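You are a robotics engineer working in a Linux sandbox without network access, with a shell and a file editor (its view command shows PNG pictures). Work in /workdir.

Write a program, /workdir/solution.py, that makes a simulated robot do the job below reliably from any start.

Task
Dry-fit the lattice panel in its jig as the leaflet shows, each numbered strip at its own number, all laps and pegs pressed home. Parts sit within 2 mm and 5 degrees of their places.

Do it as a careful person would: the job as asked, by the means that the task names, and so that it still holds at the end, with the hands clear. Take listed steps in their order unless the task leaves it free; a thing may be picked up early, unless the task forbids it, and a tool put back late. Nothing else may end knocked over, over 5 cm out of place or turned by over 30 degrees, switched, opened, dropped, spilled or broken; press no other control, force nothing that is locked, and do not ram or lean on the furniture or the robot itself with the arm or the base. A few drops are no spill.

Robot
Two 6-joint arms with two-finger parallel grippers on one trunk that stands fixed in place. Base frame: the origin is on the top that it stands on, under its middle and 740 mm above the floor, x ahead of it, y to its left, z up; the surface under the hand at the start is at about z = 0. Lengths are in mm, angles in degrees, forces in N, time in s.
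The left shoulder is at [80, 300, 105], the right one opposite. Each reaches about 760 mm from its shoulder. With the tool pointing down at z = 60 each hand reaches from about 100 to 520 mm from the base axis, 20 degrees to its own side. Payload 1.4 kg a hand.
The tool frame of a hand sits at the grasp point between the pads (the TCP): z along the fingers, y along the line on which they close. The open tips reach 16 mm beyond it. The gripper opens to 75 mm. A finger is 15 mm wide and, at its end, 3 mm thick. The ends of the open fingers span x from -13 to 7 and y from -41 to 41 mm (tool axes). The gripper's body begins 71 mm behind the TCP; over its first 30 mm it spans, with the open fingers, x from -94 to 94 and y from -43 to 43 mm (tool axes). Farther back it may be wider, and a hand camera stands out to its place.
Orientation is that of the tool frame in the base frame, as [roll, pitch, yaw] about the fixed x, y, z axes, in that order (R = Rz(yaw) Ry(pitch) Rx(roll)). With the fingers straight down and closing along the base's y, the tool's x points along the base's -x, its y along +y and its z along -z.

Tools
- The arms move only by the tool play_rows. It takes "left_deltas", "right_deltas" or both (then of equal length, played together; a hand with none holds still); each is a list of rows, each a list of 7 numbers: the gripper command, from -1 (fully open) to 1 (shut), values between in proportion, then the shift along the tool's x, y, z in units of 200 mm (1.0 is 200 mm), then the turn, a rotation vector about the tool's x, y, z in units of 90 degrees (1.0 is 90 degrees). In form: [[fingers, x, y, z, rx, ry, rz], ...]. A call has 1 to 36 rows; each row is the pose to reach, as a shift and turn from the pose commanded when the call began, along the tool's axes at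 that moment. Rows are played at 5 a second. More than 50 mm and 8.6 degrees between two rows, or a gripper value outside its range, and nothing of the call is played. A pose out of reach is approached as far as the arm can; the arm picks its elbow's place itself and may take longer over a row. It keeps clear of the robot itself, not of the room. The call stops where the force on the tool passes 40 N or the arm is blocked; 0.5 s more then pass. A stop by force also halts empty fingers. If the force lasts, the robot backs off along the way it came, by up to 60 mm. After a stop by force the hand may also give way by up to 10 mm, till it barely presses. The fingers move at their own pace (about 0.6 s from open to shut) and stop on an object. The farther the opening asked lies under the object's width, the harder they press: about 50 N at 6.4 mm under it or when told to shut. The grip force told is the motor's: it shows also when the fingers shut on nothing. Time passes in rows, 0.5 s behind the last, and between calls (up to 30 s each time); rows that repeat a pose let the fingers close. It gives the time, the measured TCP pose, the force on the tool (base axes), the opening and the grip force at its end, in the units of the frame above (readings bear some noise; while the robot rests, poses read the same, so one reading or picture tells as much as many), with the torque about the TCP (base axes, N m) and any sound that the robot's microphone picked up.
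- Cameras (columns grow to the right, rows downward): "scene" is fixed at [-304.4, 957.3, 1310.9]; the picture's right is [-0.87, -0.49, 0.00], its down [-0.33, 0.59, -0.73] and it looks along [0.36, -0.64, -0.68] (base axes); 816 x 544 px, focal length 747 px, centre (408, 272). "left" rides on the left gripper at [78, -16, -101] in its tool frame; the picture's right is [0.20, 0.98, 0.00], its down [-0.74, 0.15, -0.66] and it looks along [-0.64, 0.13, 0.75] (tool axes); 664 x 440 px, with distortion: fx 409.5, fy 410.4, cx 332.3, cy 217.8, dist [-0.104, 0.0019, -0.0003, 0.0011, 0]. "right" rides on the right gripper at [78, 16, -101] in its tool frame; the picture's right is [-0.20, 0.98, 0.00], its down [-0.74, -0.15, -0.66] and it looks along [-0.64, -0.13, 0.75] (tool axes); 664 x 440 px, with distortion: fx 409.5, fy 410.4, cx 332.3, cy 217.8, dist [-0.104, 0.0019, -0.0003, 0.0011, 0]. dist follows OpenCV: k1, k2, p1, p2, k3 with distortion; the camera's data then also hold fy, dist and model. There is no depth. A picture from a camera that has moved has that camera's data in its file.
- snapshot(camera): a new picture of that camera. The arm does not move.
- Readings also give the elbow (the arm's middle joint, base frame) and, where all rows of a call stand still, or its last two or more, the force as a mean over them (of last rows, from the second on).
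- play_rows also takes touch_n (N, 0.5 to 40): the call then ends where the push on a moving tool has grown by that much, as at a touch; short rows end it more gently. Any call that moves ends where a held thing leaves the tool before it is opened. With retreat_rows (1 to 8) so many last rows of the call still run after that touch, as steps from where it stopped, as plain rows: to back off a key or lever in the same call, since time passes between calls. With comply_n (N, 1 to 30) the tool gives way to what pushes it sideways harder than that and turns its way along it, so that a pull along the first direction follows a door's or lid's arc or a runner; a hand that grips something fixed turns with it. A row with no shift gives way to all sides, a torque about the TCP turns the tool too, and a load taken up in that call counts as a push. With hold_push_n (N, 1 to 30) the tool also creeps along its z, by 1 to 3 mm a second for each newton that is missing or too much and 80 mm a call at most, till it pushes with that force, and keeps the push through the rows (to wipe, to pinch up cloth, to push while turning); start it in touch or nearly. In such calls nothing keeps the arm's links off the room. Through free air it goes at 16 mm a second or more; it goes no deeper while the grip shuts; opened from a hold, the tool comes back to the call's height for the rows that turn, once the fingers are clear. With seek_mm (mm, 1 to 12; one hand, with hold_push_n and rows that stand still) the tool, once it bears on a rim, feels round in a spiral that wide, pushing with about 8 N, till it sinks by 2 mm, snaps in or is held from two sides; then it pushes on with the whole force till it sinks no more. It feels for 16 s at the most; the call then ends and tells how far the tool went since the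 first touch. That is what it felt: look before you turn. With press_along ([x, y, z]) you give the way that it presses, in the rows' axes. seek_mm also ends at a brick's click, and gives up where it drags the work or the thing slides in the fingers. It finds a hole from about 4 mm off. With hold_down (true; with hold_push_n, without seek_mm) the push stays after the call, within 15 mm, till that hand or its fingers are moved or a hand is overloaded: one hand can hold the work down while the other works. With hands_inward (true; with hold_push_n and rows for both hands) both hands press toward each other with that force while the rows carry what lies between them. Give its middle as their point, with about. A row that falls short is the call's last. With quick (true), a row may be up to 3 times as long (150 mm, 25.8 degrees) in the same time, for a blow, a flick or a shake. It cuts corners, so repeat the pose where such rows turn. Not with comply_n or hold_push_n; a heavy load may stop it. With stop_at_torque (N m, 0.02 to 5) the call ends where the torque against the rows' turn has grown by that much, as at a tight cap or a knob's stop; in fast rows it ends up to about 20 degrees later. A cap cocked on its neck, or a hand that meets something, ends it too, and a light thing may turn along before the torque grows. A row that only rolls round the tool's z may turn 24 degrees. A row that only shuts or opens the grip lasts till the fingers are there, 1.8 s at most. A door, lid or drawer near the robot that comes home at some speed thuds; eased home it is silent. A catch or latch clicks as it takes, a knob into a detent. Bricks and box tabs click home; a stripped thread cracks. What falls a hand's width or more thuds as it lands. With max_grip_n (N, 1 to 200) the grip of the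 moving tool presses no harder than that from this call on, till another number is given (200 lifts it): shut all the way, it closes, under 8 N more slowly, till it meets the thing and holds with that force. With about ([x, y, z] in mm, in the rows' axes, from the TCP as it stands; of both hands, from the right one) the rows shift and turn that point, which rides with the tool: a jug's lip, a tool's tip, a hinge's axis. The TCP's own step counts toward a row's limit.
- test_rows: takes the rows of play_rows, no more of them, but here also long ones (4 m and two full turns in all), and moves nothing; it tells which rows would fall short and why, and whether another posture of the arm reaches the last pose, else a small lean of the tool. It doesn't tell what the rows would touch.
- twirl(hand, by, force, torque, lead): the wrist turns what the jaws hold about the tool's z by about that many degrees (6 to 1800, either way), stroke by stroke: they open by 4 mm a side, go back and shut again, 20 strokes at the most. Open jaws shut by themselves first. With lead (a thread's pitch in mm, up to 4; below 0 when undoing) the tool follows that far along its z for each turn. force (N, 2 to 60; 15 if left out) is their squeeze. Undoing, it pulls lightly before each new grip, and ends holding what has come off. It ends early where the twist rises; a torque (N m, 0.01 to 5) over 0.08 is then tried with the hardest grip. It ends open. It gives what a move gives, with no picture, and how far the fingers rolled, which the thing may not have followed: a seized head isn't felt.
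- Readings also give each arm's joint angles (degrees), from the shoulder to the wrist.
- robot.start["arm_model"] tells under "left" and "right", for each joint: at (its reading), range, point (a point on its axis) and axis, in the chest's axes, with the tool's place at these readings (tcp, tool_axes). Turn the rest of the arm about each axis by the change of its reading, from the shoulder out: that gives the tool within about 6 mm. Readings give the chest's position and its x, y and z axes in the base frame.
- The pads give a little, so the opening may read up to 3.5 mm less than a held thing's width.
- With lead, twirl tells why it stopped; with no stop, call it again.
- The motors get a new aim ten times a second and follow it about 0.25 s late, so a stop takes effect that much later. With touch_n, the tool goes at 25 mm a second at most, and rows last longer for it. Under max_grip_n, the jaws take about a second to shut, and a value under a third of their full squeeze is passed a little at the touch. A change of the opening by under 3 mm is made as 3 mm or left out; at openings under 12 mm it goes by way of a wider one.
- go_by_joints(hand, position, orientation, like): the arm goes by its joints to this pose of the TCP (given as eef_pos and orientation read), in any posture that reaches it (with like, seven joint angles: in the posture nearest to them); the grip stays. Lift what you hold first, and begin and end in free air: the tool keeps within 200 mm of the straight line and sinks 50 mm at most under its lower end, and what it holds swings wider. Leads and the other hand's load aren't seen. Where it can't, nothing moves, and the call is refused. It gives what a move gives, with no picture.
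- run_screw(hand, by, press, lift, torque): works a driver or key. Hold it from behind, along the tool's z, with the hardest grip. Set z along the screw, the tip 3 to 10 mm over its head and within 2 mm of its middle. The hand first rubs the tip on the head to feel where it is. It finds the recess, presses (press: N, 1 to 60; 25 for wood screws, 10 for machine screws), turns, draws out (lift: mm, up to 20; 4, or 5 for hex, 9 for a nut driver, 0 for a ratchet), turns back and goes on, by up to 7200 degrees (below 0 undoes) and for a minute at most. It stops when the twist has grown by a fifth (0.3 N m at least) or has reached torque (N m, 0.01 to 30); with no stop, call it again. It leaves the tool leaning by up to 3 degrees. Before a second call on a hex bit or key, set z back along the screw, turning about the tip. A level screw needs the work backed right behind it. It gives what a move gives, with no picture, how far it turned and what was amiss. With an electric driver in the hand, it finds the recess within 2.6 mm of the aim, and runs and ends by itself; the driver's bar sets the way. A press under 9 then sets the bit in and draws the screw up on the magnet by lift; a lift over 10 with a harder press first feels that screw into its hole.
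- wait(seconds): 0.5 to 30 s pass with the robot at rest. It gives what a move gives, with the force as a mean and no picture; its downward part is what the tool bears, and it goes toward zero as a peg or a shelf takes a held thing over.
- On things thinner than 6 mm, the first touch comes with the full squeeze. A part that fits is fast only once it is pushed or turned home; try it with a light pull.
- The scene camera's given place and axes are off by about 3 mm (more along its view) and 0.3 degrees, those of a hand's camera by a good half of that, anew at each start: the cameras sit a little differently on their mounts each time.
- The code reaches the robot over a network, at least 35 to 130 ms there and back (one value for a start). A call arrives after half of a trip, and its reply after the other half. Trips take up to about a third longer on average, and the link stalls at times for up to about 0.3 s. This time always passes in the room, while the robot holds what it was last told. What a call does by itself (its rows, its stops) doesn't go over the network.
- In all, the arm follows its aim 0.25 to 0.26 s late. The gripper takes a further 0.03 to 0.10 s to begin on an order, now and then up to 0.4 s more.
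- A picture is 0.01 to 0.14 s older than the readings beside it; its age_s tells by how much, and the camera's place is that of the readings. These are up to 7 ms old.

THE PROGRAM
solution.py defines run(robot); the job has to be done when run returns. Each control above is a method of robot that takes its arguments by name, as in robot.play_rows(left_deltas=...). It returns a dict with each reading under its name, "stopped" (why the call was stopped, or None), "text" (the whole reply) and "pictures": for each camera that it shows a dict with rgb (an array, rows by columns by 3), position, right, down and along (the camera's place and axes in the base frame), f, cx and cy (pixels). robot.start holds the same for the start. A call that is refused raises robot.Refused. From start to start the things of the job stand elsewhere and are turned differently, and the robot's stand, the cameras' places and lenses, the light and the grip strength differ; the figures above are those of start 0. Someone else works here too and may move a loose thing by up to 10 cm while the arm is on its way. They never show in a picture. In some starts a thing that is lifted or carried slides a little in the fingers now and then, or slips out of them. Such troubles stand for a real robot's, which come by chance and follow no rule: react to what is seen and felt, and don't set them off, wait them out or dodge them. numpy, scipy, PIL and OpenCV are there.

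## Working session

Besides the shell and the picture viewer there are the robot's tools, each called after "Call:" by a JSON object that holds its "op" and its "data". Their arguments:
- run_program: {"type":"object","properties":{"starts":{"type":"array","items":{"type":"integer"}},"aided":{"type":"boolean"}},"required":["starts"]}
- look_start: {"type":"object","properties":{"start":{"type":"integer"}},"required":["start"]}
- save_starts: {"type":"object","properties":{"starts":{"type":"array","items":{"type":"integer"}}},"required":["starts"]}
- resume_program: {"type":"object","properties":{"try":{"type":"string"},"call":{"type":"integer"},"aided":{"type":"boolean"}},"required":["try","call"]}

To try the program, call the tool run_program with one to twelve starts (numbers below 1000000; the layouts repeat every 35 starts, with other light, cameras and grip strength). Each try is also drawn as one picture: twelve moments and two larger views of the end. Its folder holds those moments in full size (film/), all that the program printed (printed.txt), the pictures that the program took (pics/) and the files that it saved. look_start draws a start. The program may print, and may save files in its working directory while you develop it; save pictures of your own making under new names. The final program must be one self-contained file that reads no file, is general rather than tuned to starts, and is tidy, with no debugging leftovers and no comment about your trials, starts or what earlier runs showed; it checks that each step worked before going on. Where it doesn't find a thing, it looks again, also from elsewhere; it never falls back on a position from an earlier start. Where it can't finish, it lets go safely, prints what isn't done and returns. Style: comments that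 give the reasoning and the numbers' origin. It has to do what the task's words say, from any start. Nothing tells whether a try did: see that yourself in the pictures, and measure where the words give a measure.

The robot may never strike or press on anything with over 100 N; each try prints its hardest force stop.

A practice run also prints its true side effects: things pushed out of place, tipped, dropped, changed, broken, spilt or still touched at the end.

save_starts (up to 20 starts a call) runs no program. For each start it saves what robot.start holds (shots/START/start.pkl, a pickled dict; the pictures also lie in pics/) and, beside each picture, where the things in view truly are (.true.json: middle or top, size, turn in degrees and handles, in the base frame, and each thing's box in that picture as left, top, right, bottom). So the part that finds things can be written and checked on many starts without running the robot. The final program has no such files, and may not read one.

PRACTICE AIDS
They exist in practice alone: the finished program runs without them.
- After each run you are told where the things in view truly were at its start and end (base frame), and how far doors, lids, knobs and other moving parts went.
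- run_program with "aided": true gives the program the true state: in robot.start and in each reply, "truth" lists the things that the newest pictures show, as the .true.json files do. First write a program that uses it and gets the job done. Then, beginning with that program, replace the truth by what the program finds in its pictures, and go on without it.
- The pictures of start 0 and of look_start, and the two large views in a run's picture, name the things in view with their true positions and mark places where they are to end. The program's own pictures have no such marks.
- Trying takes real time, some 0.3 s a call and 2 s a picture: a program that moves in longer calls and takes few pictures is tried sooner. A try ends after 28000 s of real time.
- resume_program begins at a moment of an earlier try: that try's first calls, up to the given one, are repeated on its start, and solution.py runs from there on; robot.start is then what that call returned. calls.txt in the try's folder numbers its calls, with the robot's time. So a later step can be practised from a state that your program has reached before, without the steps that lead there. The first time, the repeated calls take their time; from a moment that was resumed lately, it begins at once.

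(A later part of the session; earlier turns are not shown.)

```bash
cd /workdir && cat src/h_handling.py src/f_planning.py
```

```text
# ------------------------------------------------------------------------------------------------
# Taking parts up and putting them down
# ------------------------------------------------------------------------------------------------

GRASPS = {kind: grasps(kind) for kind in STANCES}
REGRASP = 5  # costs as much as a grasp that leans by 45 degrees or is 90 mm off the middle
WAITING = 80  # how far back a hand stands from a part that the other one holds


class Handler(Workshop):
    """Takes parts from one pose to another, by way of others where no one grasp will do."""

    def ways_to_hold(self, arm, part, T, held, turned=True):
        """For each grasp (a tool pose on the part) with the part at T: cost, tool pose, opening.

        turned: whether a grasp may be turned in the ways that leave the part alike.
        """
        kind = part.kind
        tools = T @ kind.alike[:None if turned else 1, None] @ held
        costs, q = strain(arm, tools)
        openings, usable = np.zeros(costs.shape), np.isfinite(costs)
        if usable.any():
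            space = self.space(arm, part)
            # The fingertips go down to 1.5 mm over rack or fence; the room beside them and around
            # the arm shows in the gap that is left a little higher up.
            way = np.vstack([arm.solve(up(tools[usable], height)) for height in (0, 6, HOVER)])
            widths = kind.width + np.array([9, 14, 20])
            low, higher, above = np.stack([space.clearance(way, width).reshape(3, -1)
                                           for width in widths], 1)
            tight = (21 / higher.clip(.1, 7) - 3 + 60 / above.clip(4, 15) - 4 + [[2], [.6], [0]]
                     + np.where((low > .5) & (above > 2), 0, np.inf))
            costs[usable] += tight.min(0)
            openings[usable] = widths[tight.argmin(0)]
            frames = links(q[usable])
            pushing = q[usable] + torques(frames, frames[5][:, :3, 3], (0, 0, -kind.firm)) \
                / arm.STIFFNESS
            costs[usable] += (6 - arm.allowance(pushing, kind.width)).clip(0) / 2
        best = costs.argmin(0), np.arange(len(held))
        return costs[best], tools[best], openings[best]

    def grasp_costs(self, part, T):
        """By arm and grasp."""
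        held, costs = GRASPS[part.kind]
        return np.array([self.ways_to_hold(arm, part, T, held)[0] + costs / 2 for arm in self.arms])

    def varied(self, costs):
        """After a setback the costs are blurred, so as not to fail in the same way again."""
        return costs + RANDOM.uniform(0, 2 * min(self.setbacks, 3), costs.shape)

    def feet(self):
        return [capsule(*apply(arm.calibration.root, [(0, 0, -105), (0, 0, 0)]), 50)
                for arm in self.arms]

    def stopovers(self, part):
        """Poses in which a part can be left standing, to be taken anew."""
        kind = part.kind
        count = 6000
        places = apply(self.base, RANDOM.uniform((0, -500, 0), (500, 500, 0), (count, 3)))
        spots = shift(*places.T[:2]) @ turn(Z, 15 * RANDOM.integers(24, size=count))
        xs = np.linspace(-1, 1, 21) * (kind.length / 2 + 10)
        ys = np.array([-1, 1, -1, 0, 1]) * (kind.width / 2 + np.array([9, 9, 3, 0, 3]))
        points = apply(spots, list(itertools.product(xs, ys, [0])))
        x0, x1, y0, y1 = BENCH_AREA
        keep = ((points[..., :2] > (x0 + 20, y0)) & (points[..., :2] < (x1, y1))).all((1, 2))
        spots, points = spots[keep], points[keep]
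        # Only the bench, the fixture and the fitted frame are firm enough to stand on.
        firm = FIXTURE + [each.thing for each in self.parts
                          if each.fitted and each.kind in (STILE, RAIL) and kind is not PEG]
        heights = heights_of(firm, points).reshape(-1, len(xs), len(ys))
        tops = heights.max((1, 2))
        borne = (heights[:, :, 2:] > tops[:, None, None] - .3).all(2)
        keep = np.all([borne[:, (side * xs > .15 * kind.length) & (side * xs < .3 * kind.length)]
                       .any(1) for side in (-1, 1)], 0)
        spots, points = up(spots, tops)[keep], points[keep] + tops[keep, None, None] * (0, 0, 1)
        blocks = [(T @ frame, half, radius) for shape, T in self.things(part)
                  if not any(shape is each for each, _ in firm)
                  for frame, half, radius in shape.blocks]
        room = Space(None, blocks + self.body() + self.feet()).distance(points.reshape(-1, 3))
        return spots[room.reshape(len(spots), -1).min(1) > 8][:250]

    def plan(self, part, goal):
        """The best next move for a part: cost, arm, grasp, and the goal or a stopover."""
        def best(costs):
            arm, grasp = np.unravel_index(costs.argmin(), costs.shape)
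            return costs.min(), self.arms[arm], grasp

        start, end = self.varied(self.grasp_costs(part, part.pose)), self.grasp_costs(part, goal)
        options = [(*best(start + end), goal)]
        if options[0][0] > start.min() + end.min() + REGRASP:
            spots = self.stopovers(part)
            held, costs = GRASPS[part.kind]
            tools = spots.reshape(-1, 1, 1, 4, 4) @ part.kind.alike[:, None] @ held
            rough = np.stack([strain(arm, tools)[0].min(1) + costs / 2 for arm in self.arms], 1)
            rough = (rough + start).min((1, 2)) + (rough + end).min((1, 2))
            for k in np.argsort(rough)[:40]:
                if rough[k] + REGRASP < min(option[0] for option in options):
                    there = self.grasp_costs(part, spots[k])
                    cost, arm, grasp = best(start + there)
                    options.append((cost + (there + end).min() + REGRASP, arm, grasp, spots[k]))
        return min(options, key=lambda option: option[0])

    def hover(self, part, arm, held, opening):
        """Goes over a tool pose on a part, and has a last look at the part from there."""
        name = part.kind.name
        self.travel(arm, arm.solve(up(part.pose @ held, HOVER)), opening)
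        before = part.pose  # dev
        view = self.look(arm)
        if not self.recheck(view, part):
            self.take_stock(view)
            raise Trouble(f'the {name} is not where it was')
        trace('refit', untwist(inv(before) @ part.pose))
        return view

    @staticmethod
    def take_hold(arm, kind, T, held):
        """Shuts the fingers on a part at T; gives its pose in the tool, or None if they missed."""
        opening = arm.opening
        arm.grip(0)
        miss = untwist(inv(T @ held) @ arm.tool)
        trace('gripped', miss, arm.gap, arm.force)
        if arm.holds(kind):  # the pads centre the part and square it to themselves
            return inv(held @ twist(miss * (1, 0, 1, 0, 1, 0)))
        arm.grip(opening)
        return None

    def pick(self, part, arm, grasp):
        """Takes a part up, once a last look has shown it in place and with room beside it."""
        kind = part.kind
        _, (tool,), (opening,) = self.ways_to_hold(arm, part, part.pose, GRASPS[kind][0][[grasp]])
        held = inv(part.pose) @ tool
        view = self.hover(part, arm, held, opening)
        survey = Survey(view, self.things())
        if survey.coloured(STILE, survey.rim(survey.silhouette(kind, part.pose))) > .08:
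            self.take_stock(view)
            raise Trouble(f'something lies beside the {kind.name}')
        tool = part.pose @ held
        aim = arm.descend(tool, (24, 16, 7, 0))
        if arm.tool[2, 3] > tool[2, 3] + 2.5:  # at long reach, friction alone may hold it up so far
            arm.move(up(aim, -3))
        if arm.tool[2, 3] > tool[2, 3] + 3:
            raise Trouble(f'the fingers did not get down beside the {kind.name}')
        seat = self.take_hold(arm, kind, part.pose, held)
        if seat is None:
            self.lose(part)
            raise Trouble(f'the fingers did not close on the {kind.name}')
        arm.load, part.pose, part.fitted = (part, seat), None, False
        arm.move(up(tool, HOVER), step=5)
        self.look_in_hand(arm)

    def shoves(self, part):
        """Shifts, in a part's axes, that bring it into the open or nearer; the best first."""
        balls = part_balls(part.kind, shift(z=4))
        space, options = Space(None, self.blocks(part) + self.feet()), []
        headings = [0, 180] + [side * heading for side in (-1, 1) for heading in range(60, 121, 15)]
        for heading, length in itertools.product(headings, (30, 55, 80, 105)):
            way = length * turn(Z, heading)[:3, X]
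            gaps = np.array([space.distance(apply(part.pose, balls[:, :3] + share * way))
                             for share in np.linspace(0, 1, 9)]) - balls[:, 3]
            # It must not come closer to anything than it is, nor than 12 mm, as it may turn.
            if gaps.min() > min(gaps[0].min() - 1, 12):
                T = part.pose @ pose(way)
                away = min(norm((arm.calibration.root - T)[:2, 3]) for arm in self.arms)
                options.append((min(self.grasp_costs(part, T).min(), 30) + length / 30
                                + abs(away - 300) / 20 - min(gaps[-1].min(), 30) / 5, way))
        return [way for _, way in sorted(options, key=lambda option: option[0])]

    def plan_shove(self, part):
        """The arm, the tool pose beside the part and the shift for a shove; None if there is none.

        Shut fingers need room on one side only, and may lean any way, which adds reach.
        """
        kind, count = part.kind, 8000
        yaw, tilt, lean = (RANDOM.uniform(-span, span, count) for span in (180, 52, 38))
        hands, fingers = turn(Z, yaw) @ turn(X, tilt) @ DOWN @ turn(Y, lean), finger_balls(0)
        tips = apply(hands, list(itertools.product((-6, 5.5), (-2.7, 2.7), [TIP])))
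        hands = pose((0, 0, 2) - tips[np.arange(count), tips[..., 2].argmin(1)]) @ hands
        for way in self.shoves(part)[:8]:
            ahead, options = unit(way), []
            rim = .5 / np.abs(ahead[:2] / (kind.length, kind.width)).max()
            held = pose(-np.outer(rim + RANDOM.uniform(4, 34, count), ahead)) @ hands
            gaps = Space(None, kind.shape.blocks).distance(np.vstack(apply(held, fingers[:, :3])))
            close = np.abs((gaps.reshape(count, -1) - fingers[:, 3]).min(1) - 5.5) < 2.5
            tools = part.pose @ pose(np.outer((0, .5, 1), way + 5 * ahead))[:, None] @ held[close]
            for arm in self.arms:
                costs, q = strain(arm, tools)
                costs = costs.max(0) + (lean[close] / 20) ** 2 + (tilt[close] / 20) ** 2
                space = self.space(arm, part)
                options += itertools.islice(
                    ((costs[k], arm, held[close][k], way) for k in np.argsort(costs)[:60]
                     if np.isfinite(costs[k]) and space.clearance(q[:, k], 0).min() > 1), 1)
            if options:
                return min(options, key=lambda option: option[0])[1:]
        return None

    def shove(self, part):
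        """Pushes a part that can't be grasped where it is; says whether there was a way to."""
        plan = self.plan_shove(part)
        if plan:
            arm, held, way = plan
            trace('shove', untwist(part.pose), untwist(held), way)
            self.hover(part, arm, held, 0)
            held = inv(part.pose) @ arm.descend(part.pose @ held, (22, 10, 0))
            part.pose = part.pose @ pose(way)
            past = part.pose @ pose(5 * unit(way)) @ held
            self.lose(part)  # how far it turns isn't known, so it is looked for anew
            arm.move(past, step=4)
            arm.move(past @ inv(held) @ pose(-8 * unit(way)) @ held)
            arm.move(up(arm.planned, HOVER), step=6)
        return bool(plan)

    def plan_meeting(self, giver, taker):
        """Where in the air the other hand can take a toppled part by what should be its top.

        Gives the giver's posture, the taker's as it waits, and its tool pose on the part.
        """
        part, seat = giver.load
        kind, given, count = part.kind.upright, inv(seat @ part.kind.origin), 20000
        held, costs = GRASPS[kind]
        held = (kind.alike[:, None] @ held).reshape(-1, 4, 4)
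        ours, theirs = hand_balls(giver.side, giver.gap), hand_balls(taker.side, kind.width + 15)
        gaps = (norm(apply(held, theirs[:, :3])[:, :, None] - apply(given, ours[:, :3]), axis=3)
                - theirs[:, 3:] - ours[:, 3]).min((1, 2))
        costs = np.resize(costs, len(held)) + np.where(gaps > 2, 150 / gaps.clip(2, 45), np.inf)
        picks = RANDOM.choice(np.argsort(costs)[:20], count)
        spots = self.base @ pose(RANDOM.uniform((200, -120, 110), (400, 120, 260), (count, 3)),
                                 Rotation.from_quat(RANDOM.normal(size=(count, 4))).as_matrix())
        back = shift(z=(0, -WAITING))[:, None]
        ours, theirs = giver.solve(spots @ given @ back), taker.solve(spots @ held[picks] @ back)
        room = leeway(np.vstack([ours, theirs])).min(0)
        costs = costs[picks] + np.where(room > 6, 60 / room.clip(6), np.inf) + spots[:, 2, 3] / 50
        for k in np.argsort(costs)[:min(np.isfinite(costs).sum(), 200)]:
            space = self.space(giver, low=FENCE)
            if space.clearance(ours[:, k], 75, (part.kind, seat)).min() > 20 and \
                    self.space(taker, q=ours[0, k]).clearance(theirs[1:, k], 75)[0] > 12 and \
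                    self.space(taker).clearance(theirs[:, k], 75).min() > 25:
                return ours[0, k], theirs[1, k], held[picks[k]]
        raise Trouble(f'the {kind.name} can not be passed to the other hand as it is held')

    def hand_over(self, giver):
        """Rights a toppled part by passing it to the other hand, as no wrist turns far enough."""
        taker, (part, seat) = self.other(giver), giver.load
        kind = part.kind.upright
        offering, waiting, held = self.plan_meeting(giver, taker)
        self.travel(giver, offering)
        self.travel(taker, waiting, kind.width + 30, alone=False)
        giver.relax()  # which also tells whether the part is still there
        T = giver.tool @ seat @ part.kind.origin
        taker.move(T @ held, step=4)
        taken = self.take_hold(taker, kind, T, held)
        if taken is None:
            taker.move(taker.planned @ shift(z=-WAITING))
            raise Trouble(f'the other hand did not get hold of the {kind.name}')
        part.kind, giver.load, taker.load = kind, None, (part, taken)
        giver.grip(giver.gap + 20)
        giver.move(giver.planned @ shift(z=-WAITING))
        self.look_in_hand(taker)

    def look_in_hand(self, arm):
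        """Looks past the held part, and measures how it sits in the fingers.

        It may be a little off along itself from the start; it may also have slid and swung.
        """
        part, seat = arm.load
        view = self.look(arm)
        pinch = pose((0, 0, TIP - 4), seat[:3, :3])
        frame = view.camera @ inv(arm.calibration.mount) @ pinch
        shows = .01 if part.kind is LONG else 1  # from above, a long strip is the same all along
        still, slid = (Fit(view, view.hand[1:], view.hand[:1] + self.things(), frame,
                           variances(along * shows, .4, down, .2, swing, .25))
                       for along, down, swing in ((1.2, .25, .3), (2.5, 2.5, 3.5)))
        trace('in hand', still.x, still.share, still.count, '|', slid.x, slid.share, slid.count)
        fit = slid if slid.share > max(still.share + .1, .52) and norm(slid.x[:3]) < 6 else still
        if fit.share > .4:
            arm.load = part, pinch @ twist(fit.x) @ inv(pinch) @ seat

    def bring(self, arm, T):
        """Carries the held part over T; returns the pose, of those alike, that it is to get."""
        part, seat = arm.load
        (cost,), (tool,), _ = self.ways_to_hold(arm, part, up(T, 2.5), inv(seat)[None])
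        tool = up(tool, -2.5)
        if np.isinf(cost):
            raise Trouble(f'the {part.kind.name} can not be brought there as it is held')
        self.travel(arm, arm.solve(up(tool, HOVER)))
        self.look_in_hand(arm)
        return tool @ seat

    def set_down(self, arm, T):
        """Stands the held part on a level surface."""
        T = self.bring(arm, T)
        arm.move(up(arm.descend(T @ inv(arm.load[1]), (20, 11, 5)), -1), step=2)
        arm.exert(T, np.array([(0, 0, -2, 0)] * 2))
        trace('down', arm.offset(T), arm.force)
        if arm.offset(T)[Z] > 4:
            raise Trouble(f'something is in the way of the {arm.load[0].kind.name}')
        self.release(arm, T @ twist(arm.offset(T) * (1, 1, 0, 0, 0, 1)))

    def lay_down(self, arm):
        """The last resort: lowers the held part onto whatever is under it, and lets go."""
        part, seat = arm.load
        corners = apply(arm.tool @ seat, part.kind.shape.corners)
        gap = (corners[:, 2] - heights_of(self.things(), corners)).min()
        arm.move(up(arm.planned, -gap), step=4)
        self.release(arm, arm.tool @ seat)

    def release(self, arm, T):
        part, _ = arm.load
        arm.relax()
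        arm.load, part.pose = None, T
        arm.grip(part.kind.width + 9)
        arm.move(up(arm.planned, HOVER), step=6)

    def withdraw(self, arm):
        """Lifts a hand straight up, if it is down among the parts."""
        arm.relax()
        lowest = (arm.tool @ arm.load[1] if arm.load else arm.tool @ shift(z=TIP))[2, 3]
        if lowest < 56:  # the pegs reach up to 47
            arm.move(up(arm.planned, min(56 - lowest, HOVER + 2)), step=5)


# ------------------------------------------------------------------------------------------------
# Planning: room for the arm, ways through it, places to look from, and grasps
# ------------------------------------------------------------------------------------------------

SWAY = np.array([1, 1, .8, .5, .5, .4])  # how much a degree of each joint moves things about


class Space:
    """The obstacles for one arm."""

    def __init__(self, arm, blocks):
        self.arm = arm
        frames, self.halves, self.radii = (np.array(a) for a in zip(*blocks))
        self.frames = inv(frames)

    def distance(self, points):
        """From each point (N x 3) to the nearest obstacle."""
        nearest = np.full(len(points), 200.)
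        low, high = points.min(0), points.max(0)
        middles = apply(self.frames, [(low + high) / 2])[:, 0]
        close = (norm(np.maximum(np.abs(middles) - self.halves, 0), axis=1) - self.radii
                 < norm(high - low) / 2 + 120)
        for frame, half, radius in zip(self.frames[close], self.halves[close], self.radii[close]):
            beyond = np.abs(points @ frame[:3, :3].T + frame[:3, 3]) - half
            deepest = np.maximum(np.maximum(beyond[:, 0], beyond[:, 1]), beyond[:, 2])
            outside = np.maximum(beyond, 0)
            away = np.sqrt(np.einsum('ij,ij->i', outside, outside)) + np.minimum(deepest, 0)
            nearest = np.minimum(nearest, away - radius)
        return nearest

    def clearance(self, q, opening, load=None):
        """The least gap around arm, hand and load (kind, pose in the tool), for stacked q."""
        true = self.arm.calibration.true_joints(q)
        frames = [self.arm.calibration.root @ T for T in links(true)]
        hand = hand_balls(self.arm.side, opening)
        if load:
            hand = np.vstack([hand, part_balls(*load)])
        groups = [(frames[5], hand)] + [(frames[k], np.array(b)) for k, b in LINK_BALLS.items()]
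        least = np.full(len(q), 200.)
        for frame, balls in groups:
            middles = apply(frame, balls[:, :3])
            gaps = self.distance(middles.reshape(-1, 3)).reshape(len(q), -1) - balls[:, 3]
            least = np.minimum(least, gaps.min(1))
        if load:
            least = np.minimum(least, own_room(true, part_balls(*load), (42, 48, 48)))
        # What the robot allows has a margin in it already.
        as_read, as_is = self.arm.allowance(np.stack([q, true]), opening)
        return np.minimum(least, 1.5 * np.minimum(as_read - 2, as_is + 3))

    def route(self, goal, opening, load, margin):
        """Waypoints from where the arm is to goal; None if no way is found."""
        ends = np.array([self.arm.plan, goal])
        end_tools, end_gaps = links(ends)[-1], self.clearance(ends, opening, load)
        if end_gaps[1] < 0:
            return None

        def walk(a, b):
            """The postures from a toward b as far as they have room, and whether that is all."""
            q = np.linspace(a, b, int(np.abs(b - a) @ SWAY / 2) + 3)
            # The full margin can't be had at ends that lie close to something; it is built up.
            away = norm(links(q)[-1][:, None, :3, 3] - end_tools[:, :3, 3], axis=2)
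            needed = np.minimum((np.minimum(end_gaps, margin) - 1 + .08 * away).min(1), margin)
            roomy = self.clearance(q, opening, load) >= needed
            return q[:max(roomy.argmin(), 1)] if not roomy.all() else q, roomy.all()

        def ways():
            """Straight, over the top, folded up, and along random trees grown from both ends."""
            yield list(ends)
            for height in (30, 60, 90, 120):
                yield [ends[0], *(raised(q, height) for q in ends), goal]
            yield [ends[0], *(folded(q) for q in ends), goal]
            trees = [[ends[0]]], [[goal]]
            for attempt in range(400):
                own, other = trees[attempt % 2], trees[1 - attempt % 2]
                branch = own[-1 - int(len(own) * RANDOM.random() ** 2)]
                q = branch[-1]
                lures = raised(q, 150), folded(q), other[0][0]
                aim = q + RANDOM.random() * (lures[RANDOM.integers(3)] - q) \
                    + RANDOM.normal(0, RANDOM.uniform(1, 10), 6) / SWAY ** 2
                steps = walk(q, aim.clip(LOWEST + 3, HIGHEST - 3))[0]
                if len(steps) > 3:
                    own.append(branch + [steps[-2]])
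                    nearest = min(other, key=lambda each: np.abs(each[-1] - steps[-2]) @ SWAY)
                    if walk(steps[-2], nearest[-1])[1]:
                        yield (own[-1] + nearest[::-1])[::1 - 2 * (attempt % 2)]

        for way in ways():
            if all(walk(a, b)[1] for a, b in zip(way, way[1:])):
                for k in list(range(len(way) - 2, 0, -1)):
                    if walk(way[k - 1], way[k + 1])[1]:
                        del way[k]
                return way[1:]
        return None


def raised(q, height):
    """The posture with the wrist so much higher, drawn in where the reach runs out."""
    tool = links(q)[-1]
    inward = -tool[:3, 3] * (1, 1, 0) / norm(tool[:2, 3])
    trials = joints(pose((0, 0, height) + np.arange(0, 200, 10)[:, None] * inward) @ tool)
    usable = trials[:, 2] > LOWEST[2] + 3
    return trials[usable.argmax()].clip(LOWEST + 3, HIGHEST - 3) if usable.any() else q


def folded(q):
    """The parked posture, swung and rolled like q."""
    return np.r_[q[0], PARKED[1:5], q[5]]


def part_balls(kind, T):
    """Balls (x, y, z, radius) that fill a part."""
    kind, T = kind.upright, T @ kind.origin
    if kind is PEG:
        return np.c_[apply(T, [(0, 0, z) for z in np.linspace(4, 31, 5)]), np.full(5, 4.5)]
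    xs = np.linspace(-1, 1, int(kind.length / 14)) * (kind.length / 2 - 6)
    ys, zs, radius = ((-8, 8), (8,), 9.5) if kind.width > kind.height else ((0,), (5, 13), 6)
    middles = list(itertools.product(xs, ys, zs))
    return np.c_[apply(T, middles), np.full(len(middles), radius)]


def viewpoints(arm, view, points, distances, opening, merit):
    """Postures that show some points, and how well: not hidden, near, from a direction of merit."""
    count = 5000
    targets = points[RANDOM.choice(len(points), count)].astype(float)
    targets[::2] = points.mean(0)
    root = arm.calibration.root
    swing = np.degrees(np.arctan2(*(targets[:, :2] - root[:2, 3]).T[::-1]))
    tools = (turn(Z, swing + RANDOM.uniform(-150, 150, count))
             @ turn(X, RANDOM.normal(0, 15, count))
             @ DOWN @ turn(Y, RANDOM.uniform(-35, 35, count)))
    cameras = tools @ arm.calibration.mount
    rays = np.c_[RANDOM.uniform(-.5, .5, count), RANDOM.uniform(-.4, 0, count), np.ones(count)]
    rays *= RANDOM.uniform(*distances, count)[:, None] / norm(rays, axis=1, keepdims=True)
    cameras[:, :3, 3] = targets - (cameras[:, :3, :3] @ rays[..., None])[..., 0]
    q = arm.solve(cameras @ inv(arm.calibration.mount))
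    keep = np.flatnonzero(leeway(q) > 5)[:500]
    q, cameras = q[keep], cameras[keep]

    local = apply(inv(cameras), points)
    xy = local[..., :2] / np.maximum(local[..., 2:], 1)
    step = 8
    rays = view.grid(step)
    hand = [(gripper_shape(opening + 4), up(inv(arm.calibration.mount), 1000))]
    hidden = (cast(shift(z=1000), hand, rays.reshape(-1, 2))[3] == 0).reshape(rays.shape[:2])
    column, row = np.moveaxis((view.pixel(xy) / step).round().astype(int), -1, 0)
    seen = view.inside(xy, 20) & ~hidden[row.clip(0, len(hidden) - 1),
                                         column.clip(0, hidden.shape[1] - 1)]
    distance = norm(local, axis=2)
    sights = (cameras[:, None, :3, 3] - points) / distance[..., None]
    return q, (seen * merit(sights) * (1.2 * distances[1] / distance).clip(0, 1) ** 3).mean(1)


def grasps(kind):
    """Tool poses on an upright part, and what speaks against each.

    The fingers close across the part. They may lean along it: leaning outward adds reach.
    """
    tools, costs = [], []
    depths = (kind.depth, 5.5) if kind in (CROSS, LONG) else (kind.depth,)
    for hold, lean, flip, depth in itertools.product(kind.holds, range(-30, 41, 10), kind.flips,
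                                                     depths):
        tool = turn(Z, flip) @ DOWN @ turn(Y, -lean)
        tips = apply(tool, [(-6, 0, TIP), (5.5, 0, TIP)])
        # The middle of the pads' contact with the part goes to the hold.
        contact = tips[:, 0].mean() + tool[0, 2] / tool[2, 2] * depth / 2
        tools.append(shift(hold - contact, 0, kind.height - depth - tips[:, 2].min()) @ tool)
        costs.append((lean / 20) ** 2 + (hold / 40) ** 2 + 1.5 * (kind.depth - depth))
    return np.array(tools), np.array(costs)


HOVER = 32  # lifts a part out of any rack or notch with 15 mm to spare


def strain(arm, tools):
    """What speaks against working at these tool poses; inf if they are out of reach."""
    q = arm.solve(np.stack([tools, up(tools, HOVER + 4)]))
    room = leeway(q).min(0)
    return np.where(room > 3, 12 / np.maximum(room, 3), np.inf), q[0]
```

```bash
cd /workdir && cat src/j_job.py
```

```text
# ------------------------------------------------------------------------------------------------
# The job
# ------------------------------------------------------------------------------------------------

class Step:
    """A step of the leaflet.

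    places: pose by number or name. ledges: the heights over its place at which a part may catch.
    aside: how far along its y it is offered, where a chamfer of the jig allows for that.
    """

    def __init__(self, kind, places, ledges, aside=0.):
        self.kind, self.places, self.ledges, self.aside = kind, places, ledges, aside


STEPS = [
    Step(STILE, {'far': shift(67, 0, FLOOR) @ turn(Z, 90),
                 'near': shift(-67, 0, FLOOR) @ turn(Z, -90)}, (6,), aside=1),
    Step(RAIL, {'right': shift(0, -157, FLOOR),
                'left': shift(0, 157, FLOOR) @ turn(Z, 180)}, (8,), aside=-.3),
    Step(PEG, dict(zip(('far right', 'near right', 'far left', 'near left'), CORNERS)), (16,)),
    Step(CROSS, {number: shift(0, y, FLOOR) for number, y in NUMBER_Y.items()}, (16,)),
    Step(LONG, {'far': shift(PITCH / 2, 0, FLOOR) @ turn(Z, 90),
                'near': shift(-PITCH / 2, 0, FLOOR) @ turn(Z, 90)}, (18, 16, 8.7)),
]


def in_jig(part):
    return (np.abs(part_balls(part.kind, part.pose)[:, :2]) < np.add(POCKET, 10)).all(1).any()


def crowds(part, other):
    ours, theirs = (part_balls(each.kind, each.pose) for each in (part, other))
    return (norm(ours[:, None, :3] - theirs[:, :3], axis=2) - ours[:, 3:] - theirs[:, 3]).min() < 20


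class Fitter(Handler):
    """Works held parts into their places by touch, and checks by sight that they are home."""

    def wiggle(self, arm, T, push, side, along=0):
        """Pushes the held part down at T while it is rubbed to and fro, in all directions in turn.

        The wrist gives 4 mm to a newton, so forces decide where the part goes rather than aims.
        The strokes die away, which leaves it in their middle.
        """
        part, seat = arm.load
        arm.plan = arm.solve(T @ inv(seat), arm.heading)
        t = np.arange(1, 19)
        heading = RANDOM.uniform(0, 2 * np.pi) + t * np.pi / t[-1]
        size = side * np.minimum(t / 3, (t[-1] - t) / 8).clip(0, 1)
        stroke = size * np.sin(t * np.pi / 2)
        twisting = size * np.sin(t * 2 * np.pi / 3) * .3 * part.kind.length / 1000
        arm.exert(T, np.c_[stroke * np.cos(heading) + along, stroke * np.sin(heading),
                           np.full(len(t), -push), twisting])

    def press(self, arm, T, seat, force):
        """Presses down on what is at seat in the tool; returns its height over T after that.

        The push is eased off first, as the arm bends under it in a way that isn't read.
        """
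        for push, rows in ((force, 4), (3, 2)):
            here = T @ pose((inv(T) @ arm.tool @ seat)[:3, 3].clip((-1, -1, 0), (1, 1, 99)))
            arm.plan = arm.solve(here @ inv(seat), arm.heading)
            arm.exert(here, np.outer(np.minimum(np.arange(1, rows + 1) / (rows - 1), 1),
                                     (0, 0, -push, 0)))
        return (inv(T) @ arm.tool @ seat)[Z, 3]

    def tip_in(self, arm, T, attempt):
        """Puts a rail in one end first, and levels it with that end pushed against the stile.

        Slid about level on the laps, it would drag the loose stiles together. In case they have
        moved, further attempts take the ends in turn and begin farther in.
        """
        unseat, ends = inv(arm.load[1]), np.array([-1, 1])
        room = leeway(arm.solve(up(T, 29) @ turn(Y, 5 * ends) @ unseat))
        end = ends[room.argmin() if attempt % 2 and room.min() > 1 else room.argmax()]
        # The high end is turned 1 mm toward the fence, whose chamfer leads it in.
        T = T @ shift(y=-.5) @ turn(Z, .5 * end)
        # Tipped by 5 degrees, the low end comes down on the fence, clear of the stile; from there
        # it is drawn into the corner of the stile's lap and shoulder.
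        landing, corner = (T @ shift(*at) @ turn(Y, 5 * end) @ unseat
                           for at in ((-(4 + 3 * attempt) * end, -1.7, 10.4), (0, .3, 7.2)))
        trim = inv(landing) @ arm.descend(landing, (19, 14, 8, 3, 0))
        note('', arm.offset(T))
        arm.exert(T, np.array([(0, 0, -1.5, 0)] * 2))
        if arm.offset(T)[Z] > 12.5:
            raise Trouble('the rail has landed on a stile')
        arm.exert(T, np.array([(2 * end, 1, -1.2, 0)] * (5 + attempt)), corner @ trim)
        note('>', arm.offset(T))
        arm.exert(T, np.array([(3 * end, -.8, -.5, .05 * end)] * 7), up(T, 2) @ unseat @ trim)
        note('t', arm.offset(T))
        for side in (1.5, 2, 2.5):
            if (height := arm.offset(T)[Z]) > 4.7:
                self.wiggle(arm, up(T, height), 3, side, end)
                note('~', arm.offset(T))
        if arm.offset(T)[Z] > 4.7:
            raise Trouble('the rail has caught on a stile')

    def sink(self, arm, step, T):
        """Works the held part down, ledge by ledge."""
        seat, centre = arm.load[1], np.zeros(2)
        tool = arm.descend(T @ inv(seat), step.ledges[0] + np.array([10, 6, 3]))
        note('', arm.offset(T))
        for ledge in (*step.ledges, 0):
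            # On a ledge the height reads up to 2 mm low; 4.5 mm beyond it the push is about 4 N.
            passed = max(ledge - 3.3, 3)
            if arm.offset(T)[Z] > passed:
                arm.move(up(tool, max(ledge - 4.5, -1.5)), step=2.5)
                note('v', arm.offset(T))
            stuck = 0
            while (height := arm.offset(T)[Z]) > passed:
                if stuck == 9:
                    raise Trouble(f'the {step.kind.name} is stuck {height:.0f} mm over its place')
                self.wiggle(arm, T @ shift(*centre, height), 3, 1.5 + .5 * stuck)
                note('~', arm.offset(T))
                centre = (centre - .4 * arm.offset(T)[:2]).clip(-4, 4)
                if step.kind is PEG or stuck in (4, 7):
                    self.press(arm, T, seat, min(step.kind.firm, 20 + stuck))
                    note('p', arm.offset(T))
                stuck += arm.offset(T)[Z] > height - 1.2

    def press_home(self, arm, step, T):
        """Presses until the height reads well within the task's 2 mm."""
        for _ in range(3):
            height = self.press(arm, T, arm.load[1], step.kind.firm)
            note('P', arm.offset(T))
            if height < 1.2:
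                return
            self.wiggle(arm, up(T, height), 5, 3)
        raise Trouble(f'the {step.kind.name} does not go home')

    def fit(self, arm, step, place):
        """Fits the held part and lets go of it. If it sticks, it is lifted and offered again."""
        part, _ = arm.load
        for attempt in range(4):
            T = self.bring(arm, place)
            try:
                if step.kind is RAIL:
                    self.tip_in(arm, T @ shift(y=step.aside), attempt)
                else:
                    # How a long strip sits along the fingers can't be seen, so that is felt for.
                    along = (0, 3, -3, 0)[attempt] * (step.kind is LONG)
                    self.sink(arm, step, T @ shift(along, step.aside))
                self.press_home(arm, step, T)
                break
            except Trouble as trouble:
                if not arm.holds(part.kind):
                    raise
                # Pulling on a peg that has begun to bind would lift the rail; and what is nearly
                # home may only sit low in the fingers. The inspection sees to both.
                if arm.offset(T)[Z] < (13 if part.kind is PEG else 3):
                    break
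                if attempt == 3:
                    raise
                print(f'Trying again, as {trouble}.')
                self.withdraw(arm)
        if step.kind is STILE:  # against its fence, which leaves the most room for the rails
            arm.exert(T, np.array([(0, -3, -1, 0)] * 3))
        part.fitted = True
        self.release(arm, T)

    def measure(self, parts):
        """Looks at fitted parts from as many sides as it takes; gives the gauge of each."""
        gauges = {part: (PegGauge if part.kind is PEG else Gauge)(part.kind, part.pose)
                  for part in parts}

        def merit(sights):
            shares = np.split(sights, len(doubtful), 1)
            return np.hstack([gauge.merit(share) for gauge, share in zip(doubtful, shares)])

        for _ in range(8 + 2 * sum(part.kind is PEG for part in parts)):
            doubtful = [gauge for gauge in gauges.values() if gauge.doubt() > .8]
            if not doubtful:
                break
            try:
                view = self.look_at(np.vstack([gauge.points for gauge in doubtful]),
                                    distances=(170, 290), variety=.7, merit=merit)
            except Trouble:
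                trace('NO VIEW')
                continue
            for part in parts if view.anchored else []:
                gauges[part].add(view, self.things(part) + view.hand)
        trace('seating', _, *[f'{p.kind.name[:2]}{"?" if g.doubt() > 2 else g.result()[2:5].round(1) if p.kind is PEG else (g.levers @ g.result()).round(1)}{g.doubt():.1f}' for p, g in gauges.items()])
        return gauges

    def reach(self, part, held, costs, shut):
        """Goes over the best of some tool poses on a fitted part; gives arm and pose, or Nones."""
        ways = []
        for arm in self.arms:
            more, tools, openings = self.ways_to_hold(arm, part, part.pose, held, turned=False)
            ways += [(arm, *way) for way in zip(tools, openings, costs + more)]
        arm, tool, opening, cost = min(ways, key=lambda way: way[-1])
        if np.isinf(cost):
            return None, None
        self.travel(arm, arm.solve(up(tool, HOVER)), 0 if shut else opening)
        self.look(arm)
        return arm, tool

    def tamp(self, part, x, force):
        """Presses on a fitted part with shut fingertips."""
        spot = shift(x, 0, part.kind.height)
        leans, yaws = (a.ravel() for a in np.meshgrid(range(-10, 41, 10), range(0, 360, 15)))
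        # Upright, the tips' middle goes to the spot; leaning, their lower edge does.
        held = (spot @ turn(Z, yaws) @ DOWN @ turn(Y, -leans)
                @ shift(4 * np.sign(leans), 0, -TIP - np.abs(leans) / 40))
        arm, tool = self.reach(part, held, (leans / 20) ** 2, shut=True)
        if arm:
            arm.move(arm.descend(tool, (22, 17, 14)), step=2.5)
            self.press(arm, part.pose @ spot, inv(tool) @ part.pose @ spot, force)
            trace('tamped', part.kind.name, x, (arm.tool - tool)[2, 3])
            self.withdraw(arm)

    def square(self, peg, lean):
        """Rights a peg that leans (by a rotation vector), by pinching it between upright pads."""
        held, costs = GRASPS[PEG]
        held = (PEG.alike[:, None] @ held).reshape(-1, 4, 4)
        left = (peg.pose @ held)[:, :3, Y] @ lean  # the pads can't right it about their own axis
        arm, tool = self.reach(peg, held, np.resize(costs, len(held)) + left ** 2, shut=False)
        if arm:
            arm.descend(tool, (24, 16, 7, 0))
            for opening in (0, arm.opening):
                arm.grip(opening)
                arm.relax()
                trace('squared', peg.pose[:2, 3], lean, tool[:3, Y] @ lean, untwist(inv(tool) @ arm.tool), arm.gap)
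            self.withdraw(arm)

    def inspect(self, step):
        """Checks all that is fitted, presses home what stands proud, and rights leaning pegs.

        A part of this step that still isn't home counts as loose again. Others are returned.
        """
        parts = [part for part in self.parts if part.fitted]
        for last in (False, False, True):
            gauges, seats = self.measure(parts), {}
            for part, gauge in gauges.items():
                if gauge.doubt() > 2:
                    continue
                seats[part] = gauge.result()
                # The task allows 2 mm and 5 degrees; what was just fitted is held to less.
                height, lean = (1.6, 4) if last or part.kind is not step.kind else (1.3, 2.8)
                ends = gauge.ends @ seats[part]
                if ends.max() < height and norm(seats[part][3:]) < lean:
                    parts.remove(part)
                elif last:
                    continue
                elif part.kind is not PEG:
                    for x in np.array([-.4, .4])[ends > 1]:
                        self.tamp(part, x * part.kind.length, 15)
                elif ends.max() < height:
                    self.square(part, seats[part][3:])
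                else:
                    self.tamp(part, 0, PEG.firm)
        for part in parts:
            if part.kind is step.kind and part.kind is not PEG:
                if part in seats:
                    part.pose, part.fitted = part.pose @ twist(seats[part]), False
                else:
                    self.lose(part)
        return [part for part in parts if part.fitted]


class Builder(Fitter):
    """Follows the leaflet; after any setback it looks again and plans anew."""

    def __init__(self, robot):
        super().__init__(robot)
        self.proud = []  # parts that are in their places, but were not found to be home

    def open_places(self, step):
        return {name: T for name, T in step.places.items()
                if not any(part.fitted and norm(part.pose[:3, 3] - T[:3, 3]) < 12
                           for part in self.parts)}

    def candidates(self, step):
        """The loose parts of a step. If some lie in the jig, and so in the way, only those."""
        parts = [part for part in self.parts if part.kind.upright is step.kind and not part.fitted]
        self.search(parts)
        if step.kind is CROSS:
            self.read_numbers()
        parts = [part for part in parts if part.loose]
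        return [part for part in parts if in_jig(part)] or parts

    def next_move(self, step, parts):
        """The cheapest move toward an open place: part, place, arm, grasp and where to; or None."""
        moves = []
        for name, goal in self.open_places(step).items():
            moves += [(self.plan(part, goal), part, goal) for part in parts
                      if part.kind is step.kind and (step.kind is not CROSS or part.number == name)]
            moves = [move for move in moves if np.isfinite(move[0][0])]
            if moves and not self.setbacks:
                break
        if not moves:
            return None
        (_, arm, grasp, target), part, goal = min(moves, key=lambda move: move[0][0])
        trace('plan', _, part.kind.name, arm.side, untwist(GRASPS[part.kind][0][grasp]), untwist(part.pose), '->', 'goal' if target is goal else 'stop', untwist(target))
        return part, goal, arm, grasp, target

    def stand_down(self, arm):
        """Stands the held part wherever that is easy."""
        part, seat = arm.load
        spots = self.stopovers(part)
        costs = [self.ways_to_hold(arm, part, up(T, 2.5), inv(seat)[None])[0][0] for T in spots]
        self.set_down(arm, spots[np.argmin(costs + RANDOM.uniform(0, 1, len(costs)))])

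    def shift_aside(self, part):
        """Leaves a part upright and in the open, or nearer to that; says whether it could."""
        costs = self.grasp_costs(part, part.pose)
        if np.isinf(costs.min()):
            return self.shove(part)
        index, grasp = np.unravel_index(self.varied(costs).argmin(), costs.shape)
        arm = self.arms[index]
        self.pick(part, arm, grasp)
        if part.kind not in KINDS:
            self.hand_over(arm)
            arm = self.other(arm)
        self.stand_down(arm)
        return True

    def advance(self, step):
        """Moves one part, to its place or toward it."""
        parts = self.candidates(step)
        intruders = [part for part in self.parts if part.loose and in_jig(part)
                     and part.kind is not step.kind]
        move = None if intruders else self.next_move(step, parts)
        if move is None:
            awkward = intruders or [part for part in parts if part.kind is not step.kind
                                    or np.isinf(self.grasp_costs(part, part.pose).min())]
            awkward += [part for part in self.parts if part.loose and part not in awkward
                        and any(crowds(part, each) for each in awkward)]
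            if not any(self.shift_aside(part) for part in awkward):
                raise Trouble(f'no {step.kind.name} is found that can be brought to its place')
            return
        part, goal, arm, grasp, target = move
        self.pick(part, arm, grasp)
        if target is goal:
            self.fit(arm, step, goal)
            self.setbacks = 0
        else:
            self.set_down(arm, target)

    def free_hands(self):
        """After a setback: notes what was dropped, and stands down what is still held."""
        for arm in self.arms:
            if arm.load and not arm.holds(arm.load[0].kind):
                part, seat = arm.load
                arm.load, part.pose = None, arm.tool @ seat
                trace('DROPPED', part.kind.name, untwist(part.pose))
                self.lose(part)
                self.scan_scene()
            if arm.load or arm.tool[2, 3] < 100:
                self.withdraw(arm)
            if arm.load:
                self.stand_down(arm)

    def do(self, step):
        """Works at a step until all its parts are seen to be home."""
        for name, T in step.places.items():
            if Space(None, self.feet()).distance(part_balls(step.kind, T)[:, :3]).min() < -4:
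                raise Trouble(f"an arm's foot stands in the place of the {name} {step.kind.name}")
        for _ in range(20 + 6 * step.kind.count):
            try:
                checkpoint(self)
                self.free_hands()
                if self.open_places(step):
                    self.advance(step)
                    continue
                self.proud = self.inspect(step)
                if not self.open_places(step):
                    return
            except (Trouble, ValueError) as trouble:  # numpy raises the latter at an empty search
                print(f'Setback: {trouble}.')
                self.setbacks += 1
                if self.setbacks > 10:
                    break
        raise Trouble(f'the {step.kind.name}s could not be fitted')

    def build(self):
        self.begin()
        self.search(self.parts)
        for step in STEPS:
            self.do(step)

    def finish(self):
        """Stands down what is held, takes the hands away, and tells what isn't done."""
        if self.base is not None:
            for attempt in range(5):
                try:
                    for arm in self.arms:
                        if arm.load and attempt > 2:
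                            self.lay_down(arm)
                    self.free_hands()
                    for arm in self.arms[::(-1) ** attempt]:  # one may be in the other's way
                        self.travel(arm, self.parking(arm), 40, alone=False)
                    break
                except Trouble as trouble:
                    print(f'Setback: {trouble}.')
        undone = [f'{step.kind.name} ({name})' for step in STEPS for name in self.open_places(step)]
        undone += [f'a {part.kind.name} may not be home' for part in self.proud]
        print(f'Not done: {", ".join(undone)}.' if undone else 'The panel is fitted.')


def run(robot):
    """Does the job, or as much of it as can be done, and leaves the hands clear."""
    builder = Builder(robot)
    try:
        builder.build()
    except Trouble as trouble:
        print(f'Giving up: {trouble}.')
    finally:
        builder.finish()
```

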